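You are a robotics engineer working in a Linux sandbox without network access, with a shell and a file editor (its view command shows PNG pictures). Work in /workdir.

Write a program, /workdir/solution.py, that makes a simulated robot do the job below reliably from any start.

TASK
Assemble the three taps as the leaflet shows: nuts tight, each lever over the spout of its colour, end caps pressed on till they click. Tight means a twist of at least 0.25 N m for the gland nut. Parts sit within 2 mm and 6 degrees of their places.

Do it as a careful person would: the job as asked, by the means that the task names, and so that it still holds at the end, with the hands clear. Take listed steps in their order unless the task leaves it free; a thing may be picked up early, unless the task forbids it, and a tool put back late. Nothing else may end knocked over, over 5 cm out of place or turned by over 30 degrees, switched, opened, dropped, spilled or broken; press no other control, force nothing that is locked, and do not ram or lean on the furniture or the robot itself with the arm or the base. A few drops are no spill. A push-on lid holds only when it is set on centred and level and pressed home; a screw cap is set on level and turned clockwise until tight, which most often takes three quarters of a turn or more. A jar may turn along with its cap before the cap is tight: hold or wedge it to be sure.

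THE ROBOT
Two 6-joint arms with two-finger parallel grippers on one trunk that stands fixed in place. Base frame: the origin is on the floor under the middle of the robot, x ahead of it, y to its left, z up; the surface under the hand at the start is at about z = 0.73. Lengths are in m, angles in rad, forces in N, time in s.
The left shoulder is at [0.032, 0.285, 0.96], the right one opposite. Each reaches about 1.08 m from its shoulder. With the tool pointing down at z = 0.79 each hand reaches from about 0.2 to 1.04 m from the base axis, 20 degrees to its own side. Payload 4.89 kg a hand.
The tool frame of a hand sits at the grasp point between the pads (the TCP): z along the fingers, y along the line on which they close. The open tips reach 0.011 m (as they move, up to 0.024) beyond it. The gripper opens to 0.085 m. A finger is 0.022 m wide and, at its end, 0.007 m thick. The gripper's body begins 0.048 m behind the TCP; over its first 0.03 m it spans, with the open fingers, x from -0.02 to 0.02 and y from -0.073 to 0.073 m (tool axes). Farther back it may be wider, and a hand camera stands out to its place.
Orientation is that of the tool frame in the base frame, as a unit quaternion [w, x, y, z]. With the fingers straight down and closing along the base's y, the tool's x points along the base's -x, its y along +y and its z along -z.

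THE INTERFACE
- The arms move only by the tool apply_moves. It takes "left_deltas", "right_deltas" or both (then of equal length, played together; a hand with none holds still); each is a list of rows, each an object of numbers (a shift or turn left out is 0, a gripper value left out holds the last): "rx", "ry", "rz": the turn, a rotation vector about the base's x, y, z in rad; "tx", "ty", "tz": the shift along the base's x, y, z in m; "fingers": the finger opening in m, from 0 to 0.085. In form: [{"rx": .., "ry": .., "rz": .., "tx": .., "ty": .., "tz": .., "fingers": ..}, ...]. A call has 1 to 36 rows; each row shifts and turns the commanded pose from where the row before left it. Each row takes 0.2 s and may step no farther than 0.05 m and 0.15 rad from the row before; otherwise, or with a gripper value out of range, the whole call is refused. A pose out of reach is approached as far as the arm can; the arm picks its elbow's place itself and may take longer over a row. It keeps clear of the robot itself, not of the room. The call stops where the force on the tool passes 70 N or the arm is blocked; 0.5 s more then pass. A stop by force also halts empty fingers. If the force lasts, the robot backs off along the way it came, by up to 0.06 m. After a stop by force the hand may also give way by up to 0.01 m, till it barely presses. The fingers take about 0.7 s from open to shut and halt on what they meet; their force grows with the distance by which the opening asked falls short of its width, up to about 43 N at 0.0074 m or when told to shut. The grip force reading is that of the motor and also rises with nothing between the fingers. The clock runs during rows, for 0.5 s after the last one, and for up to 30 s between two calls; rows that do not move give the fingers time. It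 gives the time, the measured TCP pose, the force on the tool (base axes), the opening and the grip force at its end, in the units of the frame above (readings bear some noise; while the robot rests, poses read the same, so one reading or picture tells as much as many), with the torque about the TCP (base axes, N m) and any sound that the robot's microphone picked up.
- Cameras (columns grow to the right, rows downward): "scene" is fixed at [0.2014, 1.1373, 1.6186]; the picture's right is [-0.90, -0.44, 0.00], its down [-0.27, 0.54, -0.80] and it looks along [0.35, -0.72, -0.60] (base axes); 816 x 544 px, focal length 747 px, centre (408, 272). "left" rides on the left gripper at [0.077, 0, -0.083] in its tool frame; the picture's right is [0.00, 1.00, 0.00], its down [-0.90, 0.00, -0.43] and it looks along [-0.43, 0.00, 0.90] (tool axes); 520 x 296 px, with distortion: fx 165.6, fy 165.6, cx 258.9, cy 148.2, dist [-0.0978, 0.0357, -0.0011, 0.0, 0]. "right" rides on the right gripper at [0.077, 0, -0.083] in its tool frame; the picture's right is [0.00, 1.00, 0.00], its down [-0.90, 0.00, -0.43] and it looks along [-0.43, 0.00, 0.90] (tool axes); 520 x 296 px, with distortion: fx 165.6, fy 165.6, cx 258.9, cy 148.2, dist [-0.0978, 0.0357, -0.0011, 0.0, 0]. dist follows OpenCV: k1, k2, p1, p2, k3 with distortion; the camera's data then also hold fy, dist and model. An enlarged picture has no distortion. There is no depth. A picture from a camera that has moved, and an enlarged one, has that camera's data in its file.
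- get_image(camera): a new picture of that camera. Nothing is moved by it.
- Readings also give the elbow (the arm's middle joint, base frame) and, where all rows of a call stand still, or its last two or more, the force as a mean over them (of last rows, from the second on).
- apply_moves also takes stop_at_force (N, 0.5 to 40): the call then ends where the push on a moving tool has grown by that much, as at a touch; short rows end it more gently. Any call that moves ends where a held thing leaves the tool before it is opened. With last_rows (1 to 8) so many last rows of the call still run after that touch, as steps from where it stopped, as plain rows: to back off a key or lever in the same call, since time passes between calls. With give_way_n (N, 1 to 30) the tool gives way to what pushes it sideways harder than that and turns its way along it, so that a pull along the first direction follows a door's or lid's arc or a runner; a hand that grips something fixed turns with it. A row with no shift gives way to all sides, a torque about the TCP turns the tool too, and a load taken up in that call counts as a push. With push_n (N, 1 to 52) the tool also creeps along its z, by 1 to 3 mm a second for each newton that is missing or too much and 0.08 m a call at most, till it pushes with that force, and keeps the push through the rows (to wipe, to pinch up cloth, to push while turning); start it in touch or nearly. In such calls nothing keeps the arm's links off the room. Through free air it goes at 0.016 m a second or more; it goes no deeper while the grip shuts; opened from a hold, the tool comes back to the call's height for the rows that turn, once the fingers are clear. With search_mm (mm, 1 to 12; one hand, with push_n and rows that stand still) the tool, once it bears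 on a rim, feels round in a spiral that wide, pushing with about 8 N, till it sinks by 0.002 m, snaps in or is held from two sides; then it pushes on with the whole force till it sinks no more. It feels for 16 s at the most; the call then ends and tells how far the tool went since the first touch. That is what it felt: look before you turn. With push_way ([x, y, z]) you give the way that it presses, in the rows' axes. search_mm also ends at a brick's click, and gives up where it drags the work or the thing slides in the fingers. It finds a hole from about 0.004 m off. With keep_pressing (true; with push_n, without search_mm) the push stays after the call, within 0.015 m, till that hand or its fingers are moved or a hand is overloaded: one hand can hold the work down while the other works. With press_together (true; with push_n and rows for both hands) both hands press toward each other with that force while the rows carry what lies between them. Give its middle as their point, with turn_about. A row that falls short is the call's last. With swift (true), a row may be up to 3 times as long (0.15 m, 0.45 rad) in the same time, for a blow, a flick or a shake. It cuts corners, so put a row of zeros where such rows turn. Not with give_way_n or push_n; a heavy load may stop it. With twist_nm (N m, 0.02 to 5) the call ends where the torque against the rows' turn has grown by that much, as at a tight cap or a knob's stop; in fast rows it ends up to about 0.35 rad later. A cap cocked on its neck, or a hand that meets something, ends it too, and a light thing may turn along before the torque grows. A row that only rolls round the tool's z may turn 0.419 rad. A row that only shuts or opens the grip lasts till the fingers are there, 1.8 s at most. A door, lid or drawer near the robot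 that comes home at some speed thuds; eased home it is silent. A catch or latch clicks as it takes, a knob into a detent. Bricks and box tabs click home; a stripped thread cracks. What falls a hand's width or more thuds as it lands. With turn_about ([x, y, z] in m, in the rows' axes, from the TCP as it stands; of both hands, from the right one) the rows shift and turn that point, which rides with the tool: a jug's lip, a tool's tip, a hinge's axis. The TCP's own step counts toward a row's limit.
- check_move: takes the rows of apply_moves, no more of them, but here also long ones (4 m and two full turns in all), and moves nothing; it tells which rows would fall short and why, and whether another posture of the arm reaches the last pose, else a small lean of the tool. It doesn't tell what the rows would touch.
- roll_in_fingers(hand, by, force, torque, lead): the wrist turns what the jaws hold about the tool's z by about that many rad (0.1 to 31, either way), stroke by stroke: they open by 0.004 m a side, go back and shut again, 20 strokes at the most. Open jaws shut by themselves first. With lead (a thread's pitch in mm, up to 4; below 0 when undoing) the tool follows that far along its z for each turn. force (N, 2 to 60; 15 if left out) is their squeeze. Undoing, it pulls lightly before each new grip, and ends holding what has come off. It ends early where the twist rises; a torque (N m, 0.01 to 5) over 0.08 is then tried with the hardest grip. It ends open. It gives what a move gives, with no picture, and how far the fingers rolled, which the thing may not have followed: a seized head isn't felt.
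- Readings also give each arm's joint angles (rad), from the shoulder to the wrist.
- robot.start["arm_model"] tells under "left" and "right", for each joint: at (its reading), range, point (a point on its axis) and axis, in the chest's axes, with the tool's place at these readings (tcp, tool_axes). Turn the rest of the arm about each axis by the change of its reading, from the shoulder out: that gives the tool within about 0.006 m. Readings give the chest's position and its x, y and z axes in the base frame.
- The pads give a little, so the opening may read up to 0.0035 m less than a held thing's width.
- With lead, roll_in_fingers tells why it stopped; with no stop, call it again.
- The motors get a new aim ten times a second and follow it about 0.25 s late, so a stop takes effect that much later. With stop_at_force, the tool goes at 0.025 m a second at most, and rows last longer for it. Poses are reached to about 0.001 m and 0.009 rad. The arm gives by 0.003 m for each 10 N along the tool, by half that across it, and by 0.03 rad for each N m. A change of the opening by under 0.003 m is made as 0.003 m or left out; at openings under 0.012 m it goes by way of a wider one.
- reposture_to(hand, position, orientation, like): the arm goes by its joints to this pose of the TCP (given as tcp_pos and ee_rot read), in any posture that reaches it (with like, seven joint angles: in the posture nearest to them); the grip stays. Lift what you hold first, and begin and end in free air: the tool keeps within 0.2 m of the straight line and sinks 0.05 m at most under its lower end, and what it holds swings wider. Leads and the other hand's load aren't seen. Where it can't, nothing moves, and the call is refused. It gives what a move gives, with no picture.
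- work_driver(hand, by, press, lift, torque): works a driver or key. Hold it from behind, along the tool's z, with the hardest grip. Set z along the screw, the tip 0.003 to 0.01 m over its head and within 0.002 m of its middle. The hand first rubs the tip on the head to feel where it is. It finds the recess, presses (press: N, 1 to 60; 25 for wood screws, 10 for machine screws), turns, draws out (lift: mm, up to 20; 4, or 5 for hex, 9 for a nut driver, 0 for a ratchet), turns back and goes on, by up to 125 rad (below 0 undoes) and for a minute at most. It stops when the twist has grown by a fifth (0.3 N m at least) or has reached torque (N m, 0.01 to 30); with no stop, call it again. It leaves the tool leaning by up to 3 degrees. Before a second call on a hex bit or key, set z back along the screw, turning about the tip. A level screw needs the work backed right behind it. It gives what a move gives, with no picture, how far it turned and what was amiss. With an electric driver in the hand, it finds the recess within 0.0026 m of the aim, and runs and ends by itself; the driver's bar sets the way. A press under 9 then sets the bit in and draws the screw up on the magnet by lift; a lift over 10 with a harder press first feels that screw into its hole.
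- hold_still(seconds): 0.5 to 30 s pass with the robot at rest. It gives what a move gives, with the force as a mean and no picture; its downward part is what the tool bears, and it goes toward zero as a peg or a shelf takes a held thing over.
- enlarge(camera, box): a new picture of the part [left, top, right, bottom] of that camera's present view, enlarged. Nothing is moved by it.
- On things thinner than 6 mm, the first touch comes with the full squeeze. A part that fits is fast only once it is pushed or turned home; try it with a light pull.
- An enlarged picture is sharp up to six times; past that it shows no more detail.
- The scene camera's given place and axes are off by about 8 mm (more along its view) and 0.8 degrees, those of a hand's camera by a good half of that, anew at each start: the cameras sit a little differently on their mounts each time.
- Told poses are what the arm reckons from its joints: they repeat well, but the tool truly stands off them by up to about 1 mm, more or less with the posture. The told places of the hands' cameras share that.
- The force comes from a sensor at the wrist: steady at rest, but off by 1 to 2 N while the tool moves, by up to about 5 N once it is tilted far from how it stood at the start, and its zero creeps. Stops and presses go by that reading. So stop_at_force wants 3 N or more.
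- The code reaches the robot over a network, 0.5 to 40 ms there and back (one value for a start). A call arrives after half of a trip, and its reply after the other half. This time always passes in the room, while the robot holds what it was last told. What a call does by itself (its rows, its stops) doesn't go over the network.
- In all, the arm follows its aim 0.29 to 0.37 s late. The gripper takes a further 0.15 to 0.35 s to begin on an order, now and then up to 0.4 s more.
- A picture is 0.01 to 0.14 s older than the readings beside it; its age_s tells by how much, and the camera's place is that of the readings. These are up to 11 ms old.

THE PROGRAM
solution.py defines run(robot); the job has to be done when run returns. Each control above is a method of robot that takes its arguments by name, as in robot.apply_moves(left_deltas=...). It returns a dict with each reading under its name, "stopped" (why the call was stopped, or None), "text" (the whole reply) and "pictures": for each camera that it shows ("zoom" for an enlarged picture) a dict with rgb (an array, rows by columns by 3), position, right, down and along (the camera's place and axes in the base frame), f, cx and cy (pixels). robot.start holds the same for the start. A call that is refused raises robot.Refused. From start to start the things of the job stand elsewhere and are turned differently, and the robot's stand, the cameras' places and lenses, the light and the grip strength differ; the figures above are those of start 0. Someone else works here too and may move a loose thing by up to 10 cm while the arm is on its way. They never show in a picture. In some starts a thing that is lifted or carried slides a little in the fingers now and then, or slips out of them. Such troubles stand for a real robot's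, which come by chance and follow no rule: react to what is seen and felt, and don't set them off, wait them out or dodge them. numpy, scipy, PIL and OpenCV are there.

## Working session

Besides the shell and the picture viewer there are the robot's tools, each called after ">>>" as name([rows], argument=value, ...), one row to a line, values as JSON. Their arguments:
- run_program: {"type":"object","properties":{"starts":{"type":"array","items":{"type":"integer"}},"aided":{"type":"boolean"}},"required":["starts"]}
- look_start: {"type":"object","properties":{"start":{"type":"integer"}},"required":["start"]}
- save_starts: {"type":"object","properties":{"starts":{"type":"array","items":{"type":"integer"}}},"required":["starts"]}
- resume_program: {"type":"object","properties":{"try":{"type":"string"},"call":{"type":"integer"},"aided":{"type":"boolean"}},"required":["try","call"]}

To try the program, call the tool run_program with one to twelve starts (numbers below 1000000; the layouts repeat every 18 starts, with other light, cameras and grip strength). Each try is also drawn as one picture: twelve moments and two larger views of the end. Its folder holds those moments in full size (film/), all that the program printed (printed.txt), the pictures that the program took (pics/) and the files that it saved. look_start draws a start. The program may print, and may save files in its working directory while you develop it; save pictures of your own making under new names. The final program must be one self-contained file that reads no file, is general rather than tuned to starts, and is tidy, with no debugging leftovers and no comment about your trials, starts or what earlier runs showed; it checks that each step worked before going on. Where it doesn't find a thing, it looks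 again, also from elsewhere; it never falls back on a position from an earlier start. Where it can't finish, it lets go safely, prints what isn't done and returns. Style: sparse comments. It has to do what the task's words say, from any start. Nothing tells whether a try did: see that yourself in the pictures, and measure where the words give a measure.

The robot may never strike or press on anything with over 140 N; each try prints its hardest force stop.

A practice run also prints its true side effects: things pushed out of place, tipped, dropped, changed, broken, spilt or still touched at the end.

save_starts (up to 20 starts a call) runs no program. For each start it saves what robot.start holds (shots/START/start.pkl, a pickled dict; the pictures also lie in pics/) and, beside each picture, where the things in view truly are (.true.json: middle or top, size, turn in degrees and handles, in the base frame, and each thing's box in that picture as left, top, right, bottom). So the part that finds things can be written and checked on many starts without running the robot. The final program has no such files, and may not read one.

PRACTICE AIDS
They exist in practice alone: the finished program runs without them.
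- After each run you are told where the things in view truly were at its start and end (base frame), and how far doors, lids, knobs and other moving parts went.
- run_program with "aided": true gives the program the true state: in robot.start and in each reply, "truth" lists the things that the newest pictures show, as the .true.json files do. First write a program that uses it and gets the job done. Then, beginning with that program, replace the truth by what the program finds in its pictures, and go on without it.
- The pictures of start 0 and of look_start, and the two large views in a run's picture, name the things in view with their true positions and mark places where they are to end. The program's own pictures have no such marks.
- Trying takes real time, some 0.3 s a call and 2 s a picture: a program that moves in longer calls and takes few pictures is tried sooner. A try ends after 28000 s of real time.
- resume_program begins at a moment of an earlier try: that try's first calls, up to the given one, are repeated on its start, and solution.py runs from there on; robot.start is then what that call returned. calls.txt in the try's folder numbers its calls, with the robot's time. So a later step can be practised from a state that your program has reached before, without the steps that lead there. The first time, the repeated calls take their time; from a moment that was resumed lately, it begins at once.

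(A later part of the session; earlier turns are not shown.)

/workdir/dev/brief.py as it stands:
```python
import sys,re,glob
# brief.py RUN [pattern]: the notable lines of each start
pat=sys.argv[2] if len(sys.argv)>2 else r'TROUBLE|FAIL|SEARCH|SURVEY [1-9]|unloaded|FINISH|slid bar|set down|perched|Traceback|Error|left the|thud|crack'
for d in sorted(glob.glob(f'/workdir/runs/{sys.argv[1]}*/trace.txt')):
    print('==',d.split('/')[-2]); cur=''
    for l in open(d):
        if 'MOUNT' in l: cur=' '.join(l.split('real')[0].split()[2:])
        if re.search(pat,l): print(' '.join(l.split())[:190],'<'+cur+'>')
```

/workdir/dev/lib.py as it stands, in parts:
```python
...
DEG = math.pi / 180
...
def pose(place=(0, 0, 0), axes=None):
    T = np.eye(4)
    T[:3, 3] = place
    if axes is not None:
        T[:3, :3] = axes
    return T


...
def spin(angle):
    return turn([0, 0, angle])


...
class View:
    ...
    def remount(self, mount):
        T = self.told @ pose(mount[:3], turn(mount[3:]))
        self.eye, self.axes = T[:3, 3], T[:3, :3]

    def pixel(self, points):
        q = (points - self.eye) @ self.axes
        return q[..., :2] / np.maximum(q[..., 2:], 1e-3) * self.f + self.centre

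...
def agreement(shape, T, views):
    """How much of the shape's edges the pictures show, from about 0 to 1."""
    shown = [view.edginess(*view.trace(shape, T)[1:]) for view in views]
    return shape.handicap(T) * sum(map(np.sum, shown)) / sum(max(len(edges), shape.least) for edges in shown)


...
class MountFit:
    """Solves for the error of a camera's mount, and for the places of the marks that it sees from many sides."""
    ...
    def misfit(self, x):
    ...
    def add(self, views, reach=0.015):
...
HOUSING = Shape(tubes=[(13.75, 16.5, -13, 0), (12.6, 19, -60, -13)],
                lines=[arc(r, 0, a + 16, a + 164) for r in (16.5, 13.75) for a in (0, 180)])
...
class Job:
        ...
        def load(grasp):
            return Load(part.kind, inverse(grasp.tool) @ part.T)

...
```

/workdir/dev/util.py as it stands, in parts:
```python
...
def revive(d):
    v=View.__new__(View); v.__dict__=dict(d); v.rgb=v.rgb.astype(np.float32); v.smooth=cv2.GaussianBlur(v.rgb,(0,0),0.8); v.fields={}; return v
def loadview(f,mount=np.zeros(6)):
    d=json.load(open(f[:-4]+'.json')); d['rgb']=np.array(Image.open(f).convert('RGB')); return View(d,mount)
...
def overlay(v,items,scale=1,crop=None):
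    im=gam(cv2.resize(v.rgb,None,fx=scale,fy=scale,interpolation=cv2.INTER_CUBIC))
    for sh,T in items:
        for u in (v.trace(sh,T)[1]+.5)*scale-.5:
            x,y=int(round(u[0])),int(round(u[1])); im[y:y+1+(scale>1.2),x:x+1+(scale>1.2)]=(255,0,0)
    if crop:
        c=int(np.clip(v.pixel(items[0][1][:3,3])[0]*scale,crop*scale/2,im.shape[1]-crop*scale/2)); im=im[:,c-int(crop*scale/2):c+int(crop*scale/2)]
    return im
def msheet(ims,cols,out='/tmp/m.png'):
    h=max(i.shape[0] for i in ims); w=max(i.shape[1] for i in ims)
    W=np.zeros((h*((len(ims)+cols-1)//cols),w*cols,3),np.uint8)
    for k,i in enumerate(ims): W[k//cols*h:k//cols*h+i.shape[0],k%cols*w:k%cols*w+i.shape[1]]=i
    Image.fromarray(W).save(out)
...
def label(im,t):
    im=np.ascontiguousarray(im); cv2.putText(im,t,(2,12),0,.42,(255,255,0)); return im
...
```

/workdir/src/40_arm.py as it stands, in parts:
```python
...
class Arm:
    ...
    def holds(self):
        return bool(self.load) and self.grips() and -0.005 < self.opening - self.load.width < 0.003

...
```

```bash
cd /workdir && head -c 9000 runs/026_start201/trace.txt | cut -c1-190
```

```text
     0 SURVEY 0
    43 find_bar True (array([735.2, 192.2, 825.1]), 90.2)
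    77 calibrated left [-1.2  0.8  9.2  4.7 -0.8 -9.3] [739.3  94.4 816.5 739.3 189.4 815.9 739.3 284.3 816.5]
    87 colours ['white', 'orange', 'blue'] [  3.2  36.6 -21.8] [0.1 0.3 0.1] taps [739.3 284.3 816.5 739.3 189.4 815.9 739.3  94.4 816.5]
    87 parts: 9 mat [704.7 187.5] [357.9 924.5] leaflet [-230.  240.]
    87      gland nut [509.4  84.7 739.8] tilt0 yaw0 s1.10 w0.38 sh1.32
    87      collar [ 809.3 -264.2  743.1] tilt0 yaw0 s1.10 w0.01 sh1.98
    87      collar [829.9  -8.9 742.7] tilt0 yaw-0 s1.05 w-0.17 sh2.11
    87      collar [ 718.  -270.9  743.5] tilt0 yaw-0 s1.05 w0.05 sh3.03
    87      lever [ 701.1 -106.9  743.8] tilt1 yaw-91 s1.14 w0.05 sh2.22
    87      lever [ 742.2 -204.3  744. ] tilt0 yaw-31 s1.07 w0.56 sh1.91
    87      end cap [ 593.4 -136.6  742.7] tilt0 yaw0 s0.81 w0.05 sh1.25
    87      end cap [ 613.4 -231.7  742.7] tilt0 yaw0 s0.79 w0.03 sh1.75
    87      end cap [630.1   4.  742.7] tilt0 yaw-0 s0.77 w0.02 sh1.30
   152 calibrated right [ -0.2  -0.1   1.7   7.3  10.7 -11.5] [ 588.6 -134.8  737.8]
   152 parts: 18 mat [703.6 189. ] [348.2 917.8] leaflet [-210.  260.]
   152      cartridge [839.6 454.8 772.8] tilt0 yaw32 s1.35 w0.38 sh1.88
   152      cartridge [845.3 389.1 773. ] tilt0 yaw65 s1.28 w0.31 sh2.04
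   152      cartridge [782.1 726.2 736.6] tilt93 yaw165 s0.94 w0.40 sh1.09
   152      sealing ring [686.9 590.7 741.1] tilt0 yaw-0 s1.11 w0.03 sh0.61
   152      sealing ring [851.2 297.4 740.3] tilt0 yaw-0 s1.10 w0.03 sh0.55
   152      sealing ring [747.1 411.4 740.9] tilt0 yaw0 s1.01 w0.02 sh0.51
   152      gland nut [505.1  84.8 739.5] tilt0 yaw-0 s1.10 w0.38 sh1.32
   152      gland nut [512.  311.4 740.9] tilt10 yaw-0 s1.05 w0.37 sh0.67
   152      gland nut [561.  564.7 744.9] tilt0 yaw-0 s1.05 w0.39 sh1.50
   152      collar [ 806.9 -263.8  742.9] tilt0 yaw0 s1.10 w0.01 sh1.90
   152      collar [826.2  -6.5 742.5] tilt0 yaw-0 s1.06 w-0.17 sh2.10
   152      collar [ 715.6 -269.7  743.1] tilt0 yaw-0 s1.06 w0.05 sh3.04
   152      lever [ 699.8 -105.9  743.4] tilt1 yaw-90 s1.15 w0.05 sh2.22
   152      lever [ 740.1 -198.8  743.9] tilt0 yaw-30 s1.07 w0.56 sh1.94
   152      lever [846.1 188.9 743.7] tilt0 yaw124 s1.05 w-0.39 sh1.25
   152      end cap [ 588.7 -135.4  742.7] tilt0 yaw0 s0.80 w0.05 sh1.25
   152      end cap [ 609.8 -229.9  742.7] tilt0 yaw0 s0.80 w0.03 sh1.75
   152      end cap [629.9  11.9 742.7] tilt0 yaw-0 s0.79 w0.02 sh1.44
   152 MOUNT cartridge 0  real 626 cpu 101
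   198   measured cartridge [839.2 455.4 764.9] tilt0 yaw33 s0.98 w0.40 sh0.67 [0.56, 0.47] moved 0.6 
   198   pick left facing -30 pitch 0 open 29 cost 0.06
   204     {'stop_at_force': 5} tcp [838.8 455.7 787.5] F [ 0.2 -0.3  0.9] o 28.9 g 0 ['stopped in row 18 (left hand): touch']
   206     {'fingers': 0.0} tcp [838.9 455.6 788.9] F [ 0.  -0.8  2.5] o 16.0 g 36 
   208     {'stop_at_force': 12} z 739.5 F [ 0.8  0.1 -1.3] o 16.0 g 36 
   209   held [-0.1 -0.8 60.7] d [ 0.1 -0.8  0.3] tilt 0.5 score 0.49
   209   low [839.  455.7 852.4] short 198
   214   tap True off [-0.3 -0.2 -0. ] rot [-0. -0. -0.] score 0.81
   214   held [-0.3 -0.6 60.8] d [-0.2  0.1  0.1] tilt 0.6 score 0.52
   220     {'stop_at_force': 5.0} foot [  0.6   0.2 -26.4] F [ 0.7 -0.1  1.1] o 16.0 g 36 ['stopped in row 13 (left hand): touch']
   222     {'push_n': 8} foot [  0.8   0.3 -26.5] F [-1.  -0.2  6.9] o 16.0 g 36 
   223     {'fingers': 0.0288} foot [  0.7   0.2 -26.5] F [ 0.5 -0.3  0.3] o 28.9 g 0 
   225   seated 1 off [-0.2 -0.3  0.9] rot [ 0.1  0.  -2.5] s1.05 through -0.19
   225 MOUNT cartridge 1  real 666 cpu 103
   231   measured cartridge [845.4 388.4 764.1] tilt0 yaw65 s0.98 w0.41 sh0.61 [0.58, 0.46] moved 0.6 
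   231   pick left facing -45 pitch 0 open 29 cost 0.07
   237     {'stop_at_force': 5} tcp [846.7 388.3 787.3] F [ 0.1 -0.4  2.1] o 28.9 g 0 ['stopped in row 18 (left hand): touch']
   240     {'fingers': 0.0} tcp [846.5 388.4 788.5] F [0.6 0.2 1.2] o 16.0 g 36 
   241     {'stop_at_force': 12} z 739.3 F [ 0.1  0.  -1.2] o 16.0 g 36 
   243   held [ 1.  -0.4 60.8] d [ 0.4 -0.4  0. ] tilt 0.7 score 0.53
   245     move z 790.4 F [ 0.2 -0.7 -0.4] o 0.0 g 29 ['stopped in row 7 (left hand): the held thing left the tool; the commanded pose is now the measured one']
   245 TROUBLE Trouble('the left arm was stopped: stopped in row 7 (left hand): the held thing left the tool; the commanded pose is now the measured one') 
   246     {'seconds': 1} z 790.4 F [ 0.4 -0.2  0. ] o 0.0 g 29 
   248     {'fingers': 0.0288} z 790.4 F [ 0.2 -0.3  0.3] o 28.9 g 0 
   250   unloaded [804.  310.  851.1]
   250 SEARCH [804.  310.  851.1] 0
   256 parts: 17 mat [703.6 189. ] [348.2 917.8] leaflet [-210.  260.]
   256      cartridge [826.8 354.6 772.7] tilt0 yaw-110 s1.30 w0.15 sh2.75
   256      cartridge [782.1 726.2 736.6] tilt93 yaw165 s0.94 w0.40 sh1.09
   256      sealing ring [851.1 296.6 740.8] tilt0 yaw-0 s1.12 w0.03 sh0.57
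   256      sealing ring [686.9 590.7 741.1] tilt0 yaw-0 s1.11 w0.03 sh0.61
   256      sealing ring [747.7 408.4 740.2] tilt0 yaw-0 s0.99 w0.01 sh0.45
   256      gland nut [505.1  84.8 739.5] tilt0 yaw-0 s1.10 w0.38 sh1.32
   256      gland nut [512.  311.4 740.9] tilt10 yaw-0 s1.05 w0.37 sh0.67
   256      gland nut [561.  564.7 744.9] tilt0 yaw-0 s1.05 w0.39 sh1.50
   256      collar [ 806.9 -263.8  742.9] tilt0 yaw0 s1.10 w0.01 sh1.90
   256      collar [826.2  -6.5 742.5] tilt0 yaw-0 s1.06 w-0.17 sh2.10
   256      collar [ 715.6 -269.7  743.1] tilt0 yaw-0 s1.06 w0.05 sh3.04
   256      lever [ 699.8 -105.9  743.4] tilt1 yaw-90 s1.15 w0.05 sh2.22
   256      lever [ 740.1 -198.8  743.9] tilt0 yaw-30 s1.07 w0.56 sh1.94
   256      lever [847.3 188.  743.2] tilt0 yaw124 s1.06 w-0.39 sh1.55
   256      end cap [ 588.7 -135.4  742.7] tilt0 yaw0 s0.80 w0.05 sh1.25
   256      end cap [ 609.8 -229.9  742.7] tilt0 yaw0 s0.80 w0.03 sh1.75
   256      end cap [629.9  11.9 742.7] tilt0 yaw-0 s0.79 w0.02 sh1.44
   256 MOUNT cartridge 1  real 719 cpu 120
   275   measured cartridge [826.7 353.9 764. ] tilt0 yaw-111 s1.09 w0.39 sh0.90 [0.66, 0.51] moved 0.6 
   275   pick left facing -30 pitch 0 open 29 cost 0.04
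   281     {'stop_at_force': 5} tcp [827.2 354.3 787.6] F [-0.6 -0.4  1.1] o 28.9 g 0 ['stopped in row 18 (left hand): touch']
   284     {'fingers': 0.0} tcp [827.2 354.6 788.7] F [0.1 0.2 0.4] o 15.6 g 36 
   285     {'stop_at_force': 12} z 739.0 F [ 0.8 -0.4 -1.4] o 15.6 g 36 
   287   held [ 0.5 -0.2 61.2] d [ 0.  -0.2  0.2] tilt 0.7 score 0.57
   289   low [791.6 287.1 851.6] short 110
   293   tap True off [0.1 0.1 0. ] rot [ 0. -0. -0.] score 0.90
   293   held [ 0.5 -0.5 61.1] d [-0.  -0.3 -0.1] tilt 0.4 score 0.50
   302     {'stop_at_force': 5.0} foot [  0.2  -0.4 -23.7] F [ 0.7 -0.5  0.9] o 15.6 g 36 ['stopped in row 12 (left hand): touch']
   303     {'push_n': 8} foot [  0.3  -0.4 -23.7] F [-0.9  0.   6.5] o 15.6 g 36 
   320     {'push_n': 8, 'search_mm': 3} foot [  1.2  -0.4 -23.6] F [ 6.6 -3.4  0.6] o 15.6 g 36 ['the left tool went since the first touch: [-0.0016, 0.0019, 0.0]']
   323     {'stop_at_force': 15} foot [-1.5  0.5 13.4] F [ 0.3 -0.5 -1.1] o 15.6 g 36 
   323   held [ 1.8 -0.6 61.4] d [ 1.4 -0.1  0.3] tilt 0.7 score 0.47
   325   tap True off [ 0.1 -0.2  0. ] rot [ 0.  0. -0.] score 0.90
   325   held [ 1.2 -0.6 61.9] d [-0.6 -0.   0.4] tilt 0.9 score 0.47
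   334     {'stop_at_force': 5.0} foot [  0.1  -0.1 -24.3] F [ 0.5 -0.5  1.2] o 15.6 g 36 ['stopped in row 13 (left hand): touch']
   336     {'push_n': 8} foot [  0.2  -0.1 -24.4] F [-0.8 -0.1  6.5] o 15.6 g 36 
   353     {'push_n': 8, 'search_mm': 3} foot [  0.5  -0.1 -24.4] F [ 5.7 -1.3  6.6] o 15.6 g 36 ['the left tool went since the first touch: [-0.0022, 0.0012, -0.0002]']
   355     {'stop_at_force': 15} foot [-2.5  0.7 10.4] F [ 0.2 -0.1 -1.3] o 15.6 g 36 
   355   held [ 1.2 -0.7 61.9] d [-0.  -0.1  0.1] tilt 1.2 score 0.45
   358   tap True off [-0.4  0.   0. ] rot [ 0.  0. -0.] score 0.90
   358   held [ 0.7 -0.6 62.3] d [-0.5  0.1  0.4] tilt 1.6 score 0.46
   366     {'stop_at_force': 5.0} foot [ -0.1   0.3 -24.8] F [-0.2 -0.2  0.4] o 15.6 g 36 ['stopped in row 12 (left hand): touch']
   367     {'push_n': 8} foot [  0.    0.2 -24.9] F [-1.9  0.4  6.3] o 15.6 g 36 
   369     {'fingers': 0.0288} foot [ -0.1   0.3 -24.8] F [ 0.2 -0.1 -0.1] o 28.9 g 0 
   371   seated 1 off [-0.1  0.   2.2] rot [ 0.2  0.2 -1. ] s1.06 through -0.01
   371 MOUNT cartridge 2  real 815 cpu 124
   378   measured cartridge [782.2 725.4 732.3] tilt90 yaw165 s1.32 w0.39 sh0.95 [0.69, 0.68] moved 1.1 
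   378   pick left facing 75 pitch -81 open 29 cost 1.50
   382     {'stop_at_force': 5} tcp [784.2 731.5 757. ] F [ 0.2  0.1 -0.1] o 28.9 g 0 
   384     {'fingers': 0.0} tcp [784.1 731.6 757.1] F [0.2 0.1 0.1] o 15.6 g 36 
   385     {'stop_at_force': 12} z 743.8 F [ 0.5  0.1 -1.3] o 15.6 g 36 
   387   held [40.2 -0.5 33. ] d [ 2.  -0.5  1.6] tilt 8
```

```bash
cd /workdir && python3 dev/brief.py 026 'TROUBLE|FAIL|SURVEY [1-9]|unloaded|FINISH|slid bar|perched|Traceback|Error|thud|crack' | awk '/^==/{skip=($2 ~ /201/)} !skip' | cut -c1-170 | sed 's/; the commanded pose is now the measured one//'
```

```text
== 026_start198
214 TROUBLE Trouble('the left arm was stopped: stopped in row 6 (left hand): the held thing left the tool') <cartridge 0>
218 unloaded [756.2 309.8 860.6] <cartridge 0>
221 seated FAIL 2 off [-0.3 -1.7 27. ] rot [ 0.6 -1.2 2.9] s0.44 through -9.00 <cartridge 0>
411 TROUBLE Missing('the sealing ring was missed', array([0.8, 0.6, 0.7])) <sealing ring 1>
476 measured sealing ring [884.6 264.1 753.4] tilt15 yaw-1 s0.11 w-0.11 sh0.72 [0.13, 0.03] moved 5.0 FAIL <sealing ring 2>
476 TROUBLE Missing('the sealing ring is not where it was', array([0.9, 0.3, 0.7])) <sealing ring 2>
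507 TROUBLE Trouble('the sealing ring is not in the hand as it was') <sealing ring 2>
511 unloaded [871.6 324.4 775. ] <sealing ring 2>
554 TROUBLE Missing('the sealing ring is caught', array([0.9, 0.3, 0.7])) <sealing ring 2>
593 TROUBLE Missing('the sealing ring was missed', array([0.9, 0.3, 0.7])) <sealing ring 2>
598 seated FAIL 2 off [-0.2 1.4 -2.8] rot [-0.2 -0.6 0. ] s0.75 through 0.74 <sealing ring 2>
598 SURVEY 1 <sealing ring 2>
1038 TROUBLE Trouble('the left arm was stopped: stopped in row 11 (left hand): the held thing left the tool') <gland nut 2>
1043 unloaded [702.2 373.8 809. ] <gland nut 2>
1671 move z 915.2 F [ 0.8 -0.4 0.4] o 0.0 g 28 ['heard: thud', 'stopped in row 10 (left hand): the held thing left the tool'] 
1671 TROUBLE Trouble('the left arm was stopped: stopped in row 10 (left hand): the held thing left the tool') <end cap 2>
1676 unloaded [746.4 -23.3 940.3] <end cap 2>
1679 seated FAIL 2 off [-0.4 0. 2.6] rot [ 0.2 -0.3 0. ] s0.16 through -9.00 <end cap 2>
1698 measured end cap [609.9 82.8 748.1] tilt91 yaw58 s0.53 w0.04 sh1.36 [0.48, 0.47] moved 8.5 FAIL <end cap 2>
1698 TROUBLE Missing('the end cap is not where it was', array([0.6, 0.1, 0.7])) <end cap 2>
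1724 measured end cap [609.8 82.9 747.7] tilt91 yaw58 s0.55 w0.05 sh1.32 [0.48, 0.5] moved 10.9 FAIL <end cap 2>
1724 TROUBLE Missing('the end cap is not where it was', array([0.6, 0.1, 0.7])) <end cap 2>
1734 TROUBLE Missing('no further end cap is to be seen') <end cap 2>
1748 seated FAIL 2 off [-3.5 2.1 -1.3] rot [-1.1 -1.5 0. ] s0.18 through -9.00 <end cap 2>
1748 SURVEY 2 <end cap 2>
1855 measured end cap [289.9 -8.9 770.1] tilt99 yaw129 s0.20 w-0.16 sh1.05 [0.03, 0.36] moved 11.6 FAIL <end cap 2>
1855 TROUBLE Missing('the end cap is not where it was', array([ 0.3, -0. , 0.7])) <end cap 2>
1873 TROUBLE Missing('the end cap cannot be taken where it lies', array([0.8, 0. , 0.7])) <end cap 2>
1891 TROUBLE Missing('the end cap cannot be taken where it lies', array([0.8, 0. , 0.7])) <end cap 2>
1907 TROUBLE Missing('the end cap cannot be taken where it lies', array([0.8, 0. , 0.7])) <end cap 2>
1920 seated FAIL 2 off [-0.9 0.5 3.9] rot [-0.3 -0.3 0. ] s0.14 through -9.00 <end cap 2>
1920 SURVEY 3 <end cap 2>
2080 FINISH [6, 6, 6] real 2629 cpu 496 <end cap 2>
== 026_start200
1239 FINISH [6, 6, 6] real 1634 cpu 137 <end cap 2>
== 026_start202
720 TROUBLE Missing('no further gland nut is to be seen') <gland nut 2>
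725 seated FAIL 2 off [ 1.6 1.6 -5.1] rot [ 0.2 0.3 -0. ] s0.27 through -9.00 <gland nut 2>
725 SURVEY 1 <gland nut 2>
825 measured gland nut [417.4 550.3 727.6] tilt9 yaw180 s0.21 w0.40 sh1.09 [0.42, -0.01] moved 3.3 FAIL <gland nut 2>
825 TROUBLE Missing('the gland nut is not where it was', array([0.4, 0.6, 0.7])) <gland nut 2>
1148 TROUBLE Missing('no further collar is to be seen') <collar 2>
1152 seated FAIL 2 off [-0.4 -1.3 8.1] rot [ 1.4 -0.7 0. ] s0.49 through -9.00 <collar 2>
1152 SURVEY 2 <collar 2>
1257 TROUBLE Missing('the collar cannot be taken where it lies', array([0.8, 0.2, 0.8])) <collar 2>
1270 TROUBLE Missing('the collar cannot be taken where it lies', array([0.8, 0.2, 0.8])) <collar 2>
1301 TROUBLE Missing('the collar cannot be taken where it lies', array([0.8, 0.2, 0.8])) <collar 2>
1325 seated FAIL 2 off [-0.5 -1.7 8.3] rot [-0.1 0.1 0. ] s0.52 through -9.00 <collar 2>
1325 SURVEY 3 <collar 2>
1742 FINISH [6, 6, 6] real 2464 cpu 514 <end cap 2>
== 026_start203
1640 FINISH [6, 6, 6] real 2006 cpu 246 <end cap 2>
== 026_start204
244 slid bar [-61. 22.5 -0. ] [790.8 119.1 825. ] <cartridge 0>
494 measured sealing ring [969. 411.4 764.8] tilt4 yaw-0 s0.21 w-0.13 sh0.64 [0.27, 0.04] moved 13.4 FAIL <sealing ring 2>
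494 TROUBLE Missing('the sealing ring is not where it was', array([1. , 0.4, 0.7])) <sealing ring 2>
1673 FINISH [6, 6, 6] real 2029 cpu 243 <end cap 2>
== 026_start205
1494 FINISH [6, 6, 6] real 1903 cpu 189 <end cap 2>
== 026_start206
258 TROUBLE Trouble('the cartridge is not in the hand as it was') <cartridge 1>
263 unloaded [892.9 246.7 860.6] <cartridge 1>
308 move z 871.1 F [0.3 0.6 0.2] o 0.0 g 25 ['heard: thud', 'stopped in row 12 (left hand): the held thing left the tool'] <ca
308 TROUBLE Trouble('the left arm was stopped: stopped in row 12 (left hand): the held thing left the tool') <cartridge 1>
313 unloaded [868.7 328.3 925.6] <cartridge 1>
392 measured cartridge [847.4 286.5 755.3] tilt98 yaw64 s0.50 w0.35 sh1.06 [0.24, 0.27] moved 3.2 FAIL <cartridge 2>
392 TROUBLE Missing('the cartridge is not where it was', array([0.8, 0.3, 0.8])) <cartridge 2>
456 measured cartridge [736.5 432.3 747.1] tilt92 yaw-88 s0.51 w0.31 sh0.81 [0.27, 0.25] moved 10.2 FAIL <cartridge 2>
456 TROUBLE Missing('the cartridge is not where it was', array([0.7, 0.4, 0.7])) <cartridge 2>
504 measured cartridge [920.7 499.1 774.1] tilt1 yaw-179 s0.08 w-0.08 sh0.89 [0.1, -0.0] moved 12.1 FAIL <cartridge 2>
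504 TROUBLE Missing('the cartridge is not where it was', array([0.9, 0.5, 0.8])) <cartridge 2>
513 TROUBLE Missing('no further cartridge is to be seen') <cartridge 2>
546 seated FAIL 2 off [-0.9 -1.3 25.3] rot [ 0.9 -0.7 -1.7] s0.46 through -9.00 <cartridge 2>
546 SURVEY 1 <cartridge 2>
1129 measured gland nut [634.5 115.1 742.2] tilt22 yaw0 s0.22 w0.31 sh1.06 [0.34, -0.0] moved 10.0 FAIL <gland nut 2>
1129 TROUBLE Missing('the gland nut is not where it was', array([0.6, 0.1, 0.7])) <gland nut 2>
1822 FINISH [6, 6, 6] real 2545 cpu 487 <end cap 2>
== 026_start207
951 TROUBLE Trouble('the collar is not in the hand as it was') <collar 1>
956 unloaded [866.7 85.1 773.9] <collar 1>
1028 TROUBLE Trouble('the left arm was stopped: stopped in row 14 (left hand): the held thing left the tool') <collar 2>
1032 unloaded [734.9 204.7 802.5] <collar 2>
1070 TROUBLE Trouble('the left arm was stopped: stopped in row 3 (left hand): the held thing left the tool') <collar 2>
1075 unloaded [749.2 152. 864.3] <collar 2>
1119 TROUBLE Trouble('the left arm was stopped: stopped in row 5 (left hand): the held thing left the tool') <collar 2>
1124 unloaded [734.3 195. 802.6] <collar 2>
1409 FINISH [6, 6, 6] real 1864 cpu 221 <end cap 2>
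== 026_start209
335 measured sealing ring [864.3 130.2 746.8] tilt17 yaw-1 s0.14 w-0.17 sh0.66 [0.15, 0.04] moved 19.2 FAIL <sealing ring 0>
335 TROUBLE Missing('the sealing ring is not where it was', array([0.8, 0.1, 0.7])) <sealing ring 0>
426 TROUBLE Missing('the sealing ring was missed', array([0.8, 0.5, 0.7])) <sealing ring 1>
483 measured sealing ring [1035.6 441.8 739.6] tilt27 yaw0 s0.70 w-0.06 sh0.18 [0.7, 0.33] moved 3.4 FAIL <sealing ring 2>
483 TROUBLE Missing('the sealing ring is not where it was', array([1. , 0.4, 0.7])) <sealing ring 2>
867 TROUBLE Trouble('the gland nut is not in the hand as it was') <gland nut 2>
872 unloaded [759.7 580.4 808.8] <gland nut 2>
1456 TROUBLE Trouble('the right arm was stopped: stopped in row 8 (right hand): the held thing left the tool') <lever 1>
1461 unloaded [ 825.8 -121.7 803. ] <lever 1>
1690 TROUBLE Trouble('the left arm was stopped: stopped in row 8 (left hand): the held thing left the tool') <end cap 1>
1695 unloaded [767.1 10. 803. ] <end cap 1>
1807 FINISH [6, 6, 6] real 2228 cpu 310 <end cap 2>
== 026_start210
1371 FINISH [6, 6, 6] real 1823 cpu 182 <end cap 2>
== 026_start213
369 TROUBLE Missing('the sealing ring cannot be taken where it lies', array([0.7, 0.8, 0.7])) <sealing ring 2>
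1294 FINISH [6, 6, 6] real 1680 cpu 159 <end cap 2>
```

```bash
cd /workdir && ls runs/026_start201/pics | head -70 | tr '\n' ' '; echo; head -c 900 runs/026_start201/pics/$(ls runs/026_start201/pics | grep json | sed -n 25p); echo; sed -n 1,75p src/20_vision.py; grep -h "calibrated" runs/02[356]_start*/trace.txt | awk '{$1="";print}' | sed 's/\[/ [ /g; s/\]/ ] /g' | awk '{printf "%s z %s | ", $2,$6; if($2=="left") print $14,$17,$20; else print $14}' | sort | head -80 | paste - - 
```

```text
000_left.json 000_left.png 000_right.json 000_right.png 000_scene.json 000_scene.png 005_zoom.json 005_zoom.png 007_zoom.json 007_zoom.png 009_zoom.json 009_zoom.png 012_zoom.json 012_zoom.png 014_zoom.json 014_zoom.png 016_zoom.json 016_zoom.png 023_zoom.json 023_zoom.png 025_zoom.json 025_zoom.png 027_zoom.json 027_zoom.png 030_zoom.json 030_zoom.png 032_zoom.json 032_zoom.png 034_zoom.json 034_zoom.png 037_zoom.json 037_zoom.png 039_zoom.json 039_zoom.png 041_zoom.json 041_zoom.png 044_zoom.json 044_zoom.png 045_zoom.json 045_zoom.png 046_zoom.json 046_zoom.png 048_zoom.json 048_zoom.png 049_zoom.json 049_zoom.png 051_zoom.json 051_zoom.png 052_zoom.json 052_zoom.png 053_zoom.json 053_zoom.png 056_zoom.json 056_zoom.png 057_zoom.json 057_zoom.png 059_zoom.json 059_zoom.png 060_zoom.json 060_zoom.png 061_zoom.json 061_zoom.png 064_zoom.json 064_zoom.png 065_zoom.json 065_zoom.png 066_zoom.json 066_zoom.png 068_zoom.json 068_zoom.png 
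{"position": [0.5942, 0.2386, 0.9812], "right": [0.3204, 0.9473, 0.0005], "down": [0.5544, -0.188, 0.8108], "along": [0.7681, -0.2595, -0.5854], "f": 772.3, "cx": 254.7, "cy": 286.5, "age_s": 0.095}

# ---------------------------------------------------------------- pictures and edge fitting

class View:
    """An enlarged picture and its camera, corrected by the measured error of the mount."""

    def __init__(self, picture, mount, camera=np.eye(4)):
        self.rgb = picture["rgb"].astype(np.float32)
        self.smooth = cv2.GaussianBlur(self.rgb, (0, 0), 0.8)
        self.size = np.array(self.rgb.shape[1::-1])
        self.f = picture["f"]
        self.centre = np.array([picture["cx"], picture["cy"]]) - 0.5
        self.told = camera_pose(picture)
        self.tool = self.told @ inverse(camera)
        self.hiders = []
        self.fields = {}
        self.mount = mount
        self.remount(mount)

    def remount(self, mount):
        T = self.told @ pose(mount[:3], turn(mount[3:]))
        self.eye, self.axes = T[:3, 3], T[:3, :3]

    def pixel(self, points):
        q = (points - self.eye) @ self.axes
        return q[..., :2] / np.maximum(q[..., 2:], 1e-3) * self.f + self.centre

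    def ray(self, uv):
        xy = (uv - self.centre) / self.f
        return np.concatenate([xy, np.ones_like(xy[..., :1])], -1) @ self.axes.T

    def on_level(self, uv, z):
        ray = self.ray(uv)
        return self.eye + ray * (z - self.eye[2]) / np.minimum(ray[..., 2:], -1e-3)

    def scale(self, point):
        """Pixels to the metre at that point."""
        return self.f / max((point - self.eye) @ self.axes[:, 2], 1e-3)

    def shows(self, uv, margin=3):
        return ((uv > margin) & (uv < self.size - 1 - margin)).all(-1)

    def sample(self, uv):
        uv = uv.astype(np.float32)
        return cv2.remap(self.smooth, uv[..., 0], uv[..., 1], cv2.INTER_LINEAR, borderMode=cv2.BORDER_REPLICATE)

    def field(self, shrink):
        if shrink not in self.fields:
            size = self.size // shrink
            whole = self.rgb[:size[1] * shrink, :size[0] * shrink]
            self.fields[shrink] = edge_field(cv2.resize(whole, tuple(size), interpolation=cv2.INTER_AREA))
        return self.fields[shrink]

    def edginess(self, uv, normals):
        u, v = np.rint(uv).astype(int).T
        return (self.field(1)[v, u] * doubled(normals)).real

    def trace(self, shape, T):
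        """The shape's edges in sight: their points, pixels and unit normals in the picture."""
        points, ways = shape.edges(T, self.eye)
        uv = self.pixel(points)
        step = self.pixel(points + 1e-4 * ways) - uv
        length = np.linalg.norm(step, axis=1)
        keep = self.shows(uv) & (length > 0.3e-4 * self.scale(T[:3, 3]))
        keep[keep] = unhidden(points[keep], self.eye, self.hiders)
        return points[keep], uv[keep], step[keep][:, ::-1] * [1, -1] / length[keep, None]


def unhidden(points, eye, hiders):
    seen = np.ones(len(points), bool)
    for shape, T in hiders:
        seen &= ~shape.hides(carry(inverse(T), points), carry(inverse(T), eye))
    return seen


left z -0.1 | 825.4 825.6 825.9	left z -0.9 | 826.6 826.3 826.1
left z -1.1 | 825.8 825.8 825.8	left z -1.1 | 826.2 826. 825.8
left z -1.5 | 824.8 825. 825.1	left z -10.8 | 823.7 824.6 825.4
left z -10.8 | 826.7 826.3 826.1	left z -11.5 | 826.1 825.9 825.9
left z -2.2 | 825.4 825.3 825.4	left z -2.3 | 826.1 826.2 826.3
left z -3.2 | 826.4 826.5 826.4	left z -3.3 | 825.6 825.6 825.7
left z -5. | 825.7 825.7 825.7	left z -5.2 | 826.3 826.2 826.
left z -5.3 | 825.4 825.4 825.4	left z -5.3 | 825.9 825.8 825.6
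left z -5.9 | 826.2 825.9 825.7	left z -6.1 | 825.5 825.5 825.5
left z -6.2 | 825.6 825.6 825.5	left z -8. | 825.6 825.7 825.8
left z -8.6 | 826.3 826.3 826.2	left z 1.1 | 826. 826.2 826.
left z 1.2 | 825.3 825.1 825.1	left z 1.9 | 824.3 824.9 825.8
left z 1.9 | 825.7 825.6 825.5	left z 1.9 | 826. 826.1 826.1
left z 2. | 825.9 825.8 825.9	left z 2.6 | 825.2 825.4 825.4
left z 3. | 826. 826.1 826.3	left z 3.5 | 825.6 825.3 825.
left z 4.9 | 825.9 825.9 825.8	left z 5.3 | 826.7 826.6 826.5
left z 5.7 | 826. 826. 826.	left z 5.9 | 824.6 825.4 826.2
left z 6. | 825.2 825.5 825.6	left z 7.5 | 825.8 825.8 825.9
left z 7.7 | 825.1 825.2 825.2	left z 7.8 | 825.3 825.3 825.3
left z 8. | 825.3 825.5 825.6	left z 9.2 | 816.5 815.9 816.5
right z -1.7 | 738.4	right z -1.8 | 738.6
right z -2.3 | 738.5	right z -2.8 | 739.7
right z -3.8 | 738.2	right z -4.1 | 739.
right z -4.2 | 738.4	right z -4.3 | 738.6
right z -4.4 | 737.8	right z -5.1 | 738.3
right z -5.1 | 738.4	right z -5.2 | 732.2
right z -5.3 | 738.4	right z -5.5 | 737.8
right z -5.8 | 738.5	right z -6.4 | 738.3
right z -9.4 | 738.9	right z -9.8 | 738.5
right z 0.4 | 738.7	right z 0.8 | 738.3
right z 1.1 | 732.8	right z 1.1 | 738.
right z 1.6 | 738.6	right z 1.6 | 738.8
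right z 1.7 | 737.8	right z 10.4 | 738.5
right z 15.2 | 738.6	right z 2. | 738.9
right z 2.8 | 738.7	right z 4.4 | 738.7
right z 4.4 | 738.8	right z 4.8 | 739.1
right z 4.9 | 738.7	right z 5.2 | 738.6
right z 7.1 | 738.2	
```

```bash
cd /workdir && cat > /tmp/cal.py <<'EOF'
import sys; sys.path.insert(0,'/workdir/dev')
from util import *
run=sys.argv[1]
fs=sorted(glob.glob(f'/workdir/runs/{run}/pics/*_zoom.png'),key=lambda f:int(f.split('/')[-1].split('_')[0]))[15:45]
vs=[loadview(f) for f in fs]
taps=np.array([[740,95,825.3],[740,190,825.3],[740,285,825.3]])/1000
items=[]
for f,v in zip(fs,vs):
    d=[np.linalg.norm(v.pixel(t)-v.size/2) for t in taps]
    print(f.split('/')[-1], v.eye*1000, v.axes[:,2], 'f',v.f, int(np.argmin(d)), round(min(d)))
    if min(d)<70 and v.f>300: items.append((int(np.argmin(d)),v))
pickle.dump([(i,{**v.__dict__,'smooth':None,'fields':{}}) for i,v in items],open('/tmp/cal.pkl','wb'))
EOF
python3 /tmp/cal.py 026_start201
```

```text
044_zoom.png [ 708.1  200.3 1006.6] [ 0.41 -0.14 -0.9 ] f 668.4 0 20
045_zoom.png [ 708.1  200.3 1006.6] [ 0.41 -0.14 -0.9 ] f 644.6 1 15
046_zoom.png [ 708.1  200.3 1006.6] [ 0.41 -0.14 -0.9 ] f 586.6 2 22
048_zoom.png [ 698.1  204.2 1051.4] [ 0.04 -0.01 -1.  ] f 827.5 1 15
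049_zoom.png [ 698.1  204.2 1051.3] [ 0.04 -0.01 -1.  ] f 809.7 2 15
051_zoom.png [594.2 238.6 981.2] [ 0.77 -0.26 -0.59] f 847.0 0 14
052_zoom.png [594.2 238.6 981.2] [ 0.77 -0.26 -0.59] f 772.3 1 9
053_zoom.png [594.2 238.6 981.2] [ 0.77 -0.26 -0.59] f 675.9 2 28
056_zoom.png [702.3 145.1 997.5] [ 0.25  0.36 -0.9 ] f 555.3 0 62
057_zoom.png [702.3 145.1 997.5] [ 0.25  0.36 -0.9 ] f 680.3 1 63
059_zoom.png [758.  163.1 998.8] [-0.27  0.33 -0.91] f 558.3 0 58
060_zoom.png [758.  163.1 998.8] [-0.27  0.33 -0.91] f 672.6 1 15
061_zoom.png [758.  163.  998.8] [-0.27  0.33 -0.91] f 764.2 2 14
064_zoom.png [ 636.6  257.2 1028.2] [ 0.41  0.12 -0.9 ] f 775.5 0 32
065_zoom.png [ 636.6  257.2 1028.2] [ 0.41  0.12 -0.9 ] f 834.1 1 30
066_zoom.png [ 636.6  257.2 1028.2] [ 0.41  0.12 -0.9 ] f 879.8 2 22
068_zoom.png [ 688.2  205.6 1127.5] [ 0.41 -0.14 -0.9 ] f 1152.1 0 20
069_zoom.png [ 688.2  205.6 1127.5] [ 0.41 -0.14 -0.9 ] f 1130.2 1 12
070_zoom.png [ 688.2  205.6 1127.5] [ 0.41 -0.14 -0.9 ] f 1027.2 2 4
073_zoom.png [ 616.2  198.6 1028.4] [ 0.26 -0.34 -0.91] f 947.9 0 26
074_zoom.png [ 616.3  198.6 1028.4] [ 0.26 -0.34 -0.91] f 834.5 1 25
075_zoom.png [ 616.3  198.6 1028.4] [ 0.26 -0.34 -0.91] f 710.9 2 38
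077_zoom.png [737.7 248.5 997. ] [-0.03 -0.43 -0.9 ] f 704.5 1 11
078_zoom.png [737.7 248.5 997. ] [-0.03 -0.43 -0.9 ] f 558.3 2 48
081_zoom.png [770.9 200.  997.8] [-0.42 -0.09 -0.9 ] f 683.8 0 13
082_zoom.png [770.9 200.  997.8] [-0.42 -0.09 -0.9 ] f 664.1 1 6
083_zoom.png [770.9 200.  997.8] [-0.42 -0.09 -0.9 ] f 616.1 2 27
086_zoom.png [ 702.4   99.2 1062.2] [ 0.42 -0.08 -0.9 ] f 266.3 0 3
088_zoom.png [ 702.   194.  1062.3] [ 0.43 -0.06 -0.9 ] f 266.8 1 4
090_zoom.png [ 700.8  286.2 1063.1] [ 0.43 -0.03 -0.9 ] f 266.8 2 3
```

```bash
cd /workdir && cat > /tmp/cal2.py <<'EOF'
import sys; sys.path.insert(0,'/workdir/dev')
from util import *
items=[(i,revive(d)) for i,d in pickle.load(open('/tmp/cal.pkl','rb'))]
groups=[]
for i,v in items:
    if groups and np.linalg.norm(groups[-1][0][1].told[:3,3]-v.told[:3,3])<0.002: groups[-1].append((i,v))
    else: groups.append([(i,v)])
taps=[pose(np.array([735.2,192.2+d,825.1])/1000,spin(90.2*DEG)) for d in(-95,0,95)]
fit=MountFit([(HOUSING,t) for t in taps],np.zeros(6))
for g in groups:
    n=len(fit.sights); fit.add(g); print(len(g),len(fit.sights)-n,fit.mount*1000,fit.places.ravel()*1000)
print(fit.holds(),len(fit.sights),fit.mount*1000,fit.places.ravel()*1000)
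print(np.abs(fit.misfit(np.r_[fit.mount,fit.places.ravel()])[15:]).round(1))
ims=[]
for i,v in items:
    v.remount(fit.mount); T=pose(fit.places[i],taps[i][:3,:3])
    ims.append(label(overlay(v,[(HOUSING,T)],1,330),'%d %.2f'%(i,agreement(HOUSING,T,[v]))))
msheet(ims[:20],5)
EOF
python3 /tmp/cal2.py
```

```text
3 3 [-0.06 -0.08 -0.13  0.13 -0.08 -0.08] [735.21  97.67 824.84 736.02 192.39 825.22 736.91 287.22 825.38]
2 2 [-0.14  0.31  0.65  0.58  1.38 -4.12] [736.08  97.77 824.91 736.4  192.14 825.57 737.69 288.85 820.98]
3 3 [ -0.16  10.18   8.54 -53.05   5.29  -6.01] [758.34  89.07 820.88 758.13 185.45 819.7  758.26 281.48 818.53]
2 1 [ -0.24  -1.59   4.12 -20.87   2.49  -0.68] [741.67  90.44 809.5  741.97 190.42 809.07 741.93 289.2  813.77]
3 3 [ -1.49  -3.99   3.66 -22.37   0.97  -2.05] [738.97  89.22 809.52 739.67 189.35 808.07 739.72 288.85 812.68]
3 3 [ -3.9   -7.94   7.62 -41.87  10.42  14.75] [737.97  93.29 811.52 739.49 189.08 811.7  740.98 284.82 816.52]
3 3 [-1.28 -0.5  12.05  4.58 -0.35 -7.02] [739.28  94.07 812.32 739.67 189.27 810.33 739.55 284.56 813.2 ]
3 3 [-1.23 -0.61 12.53  5.   -0.59 -8.61] [739.4   94.2  812.25 739.53 189.33 811.84 739.42 284.38 812.98]
2 2 [-1.04 -0.61 12.5   5.11 -1.32 -8.68] [739.35  94.2  812.32 739.41 189.36 811.96 739.39 284.33 813.03]
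3 3 [-1.   -0.66 12.49  5.07 -1.93 -8.4 ] [739.2   94.19 812.48 739.32 189.29 812.02 739.4  284.29 812.88]
True 26 [-1.17  0.82  9.17  4.75 -0.84 -9.24] [739.25  94.41 816.52 739.27 189.43 815.95 739.31 284.28 816.51]
[0.3 0.  0.2 0.6 1.  0.3 1.2 2.1 2.2 1.3 1.3 6.9 4.3 1.8 1.  0.2 0.2 0.7 0.2 0.5 0.2 0.  1.2 0.3 0.1 0.2 0.9 1.3 0.3 1.2 0.2 0.4 0.2 1.  0.7 0.  0.3 0.4 0.9
 0.8 0.6 0.1 0.6 0.7 0.3 0.4 0.5 0.3 1.  0.6 0.9 0.1]
```

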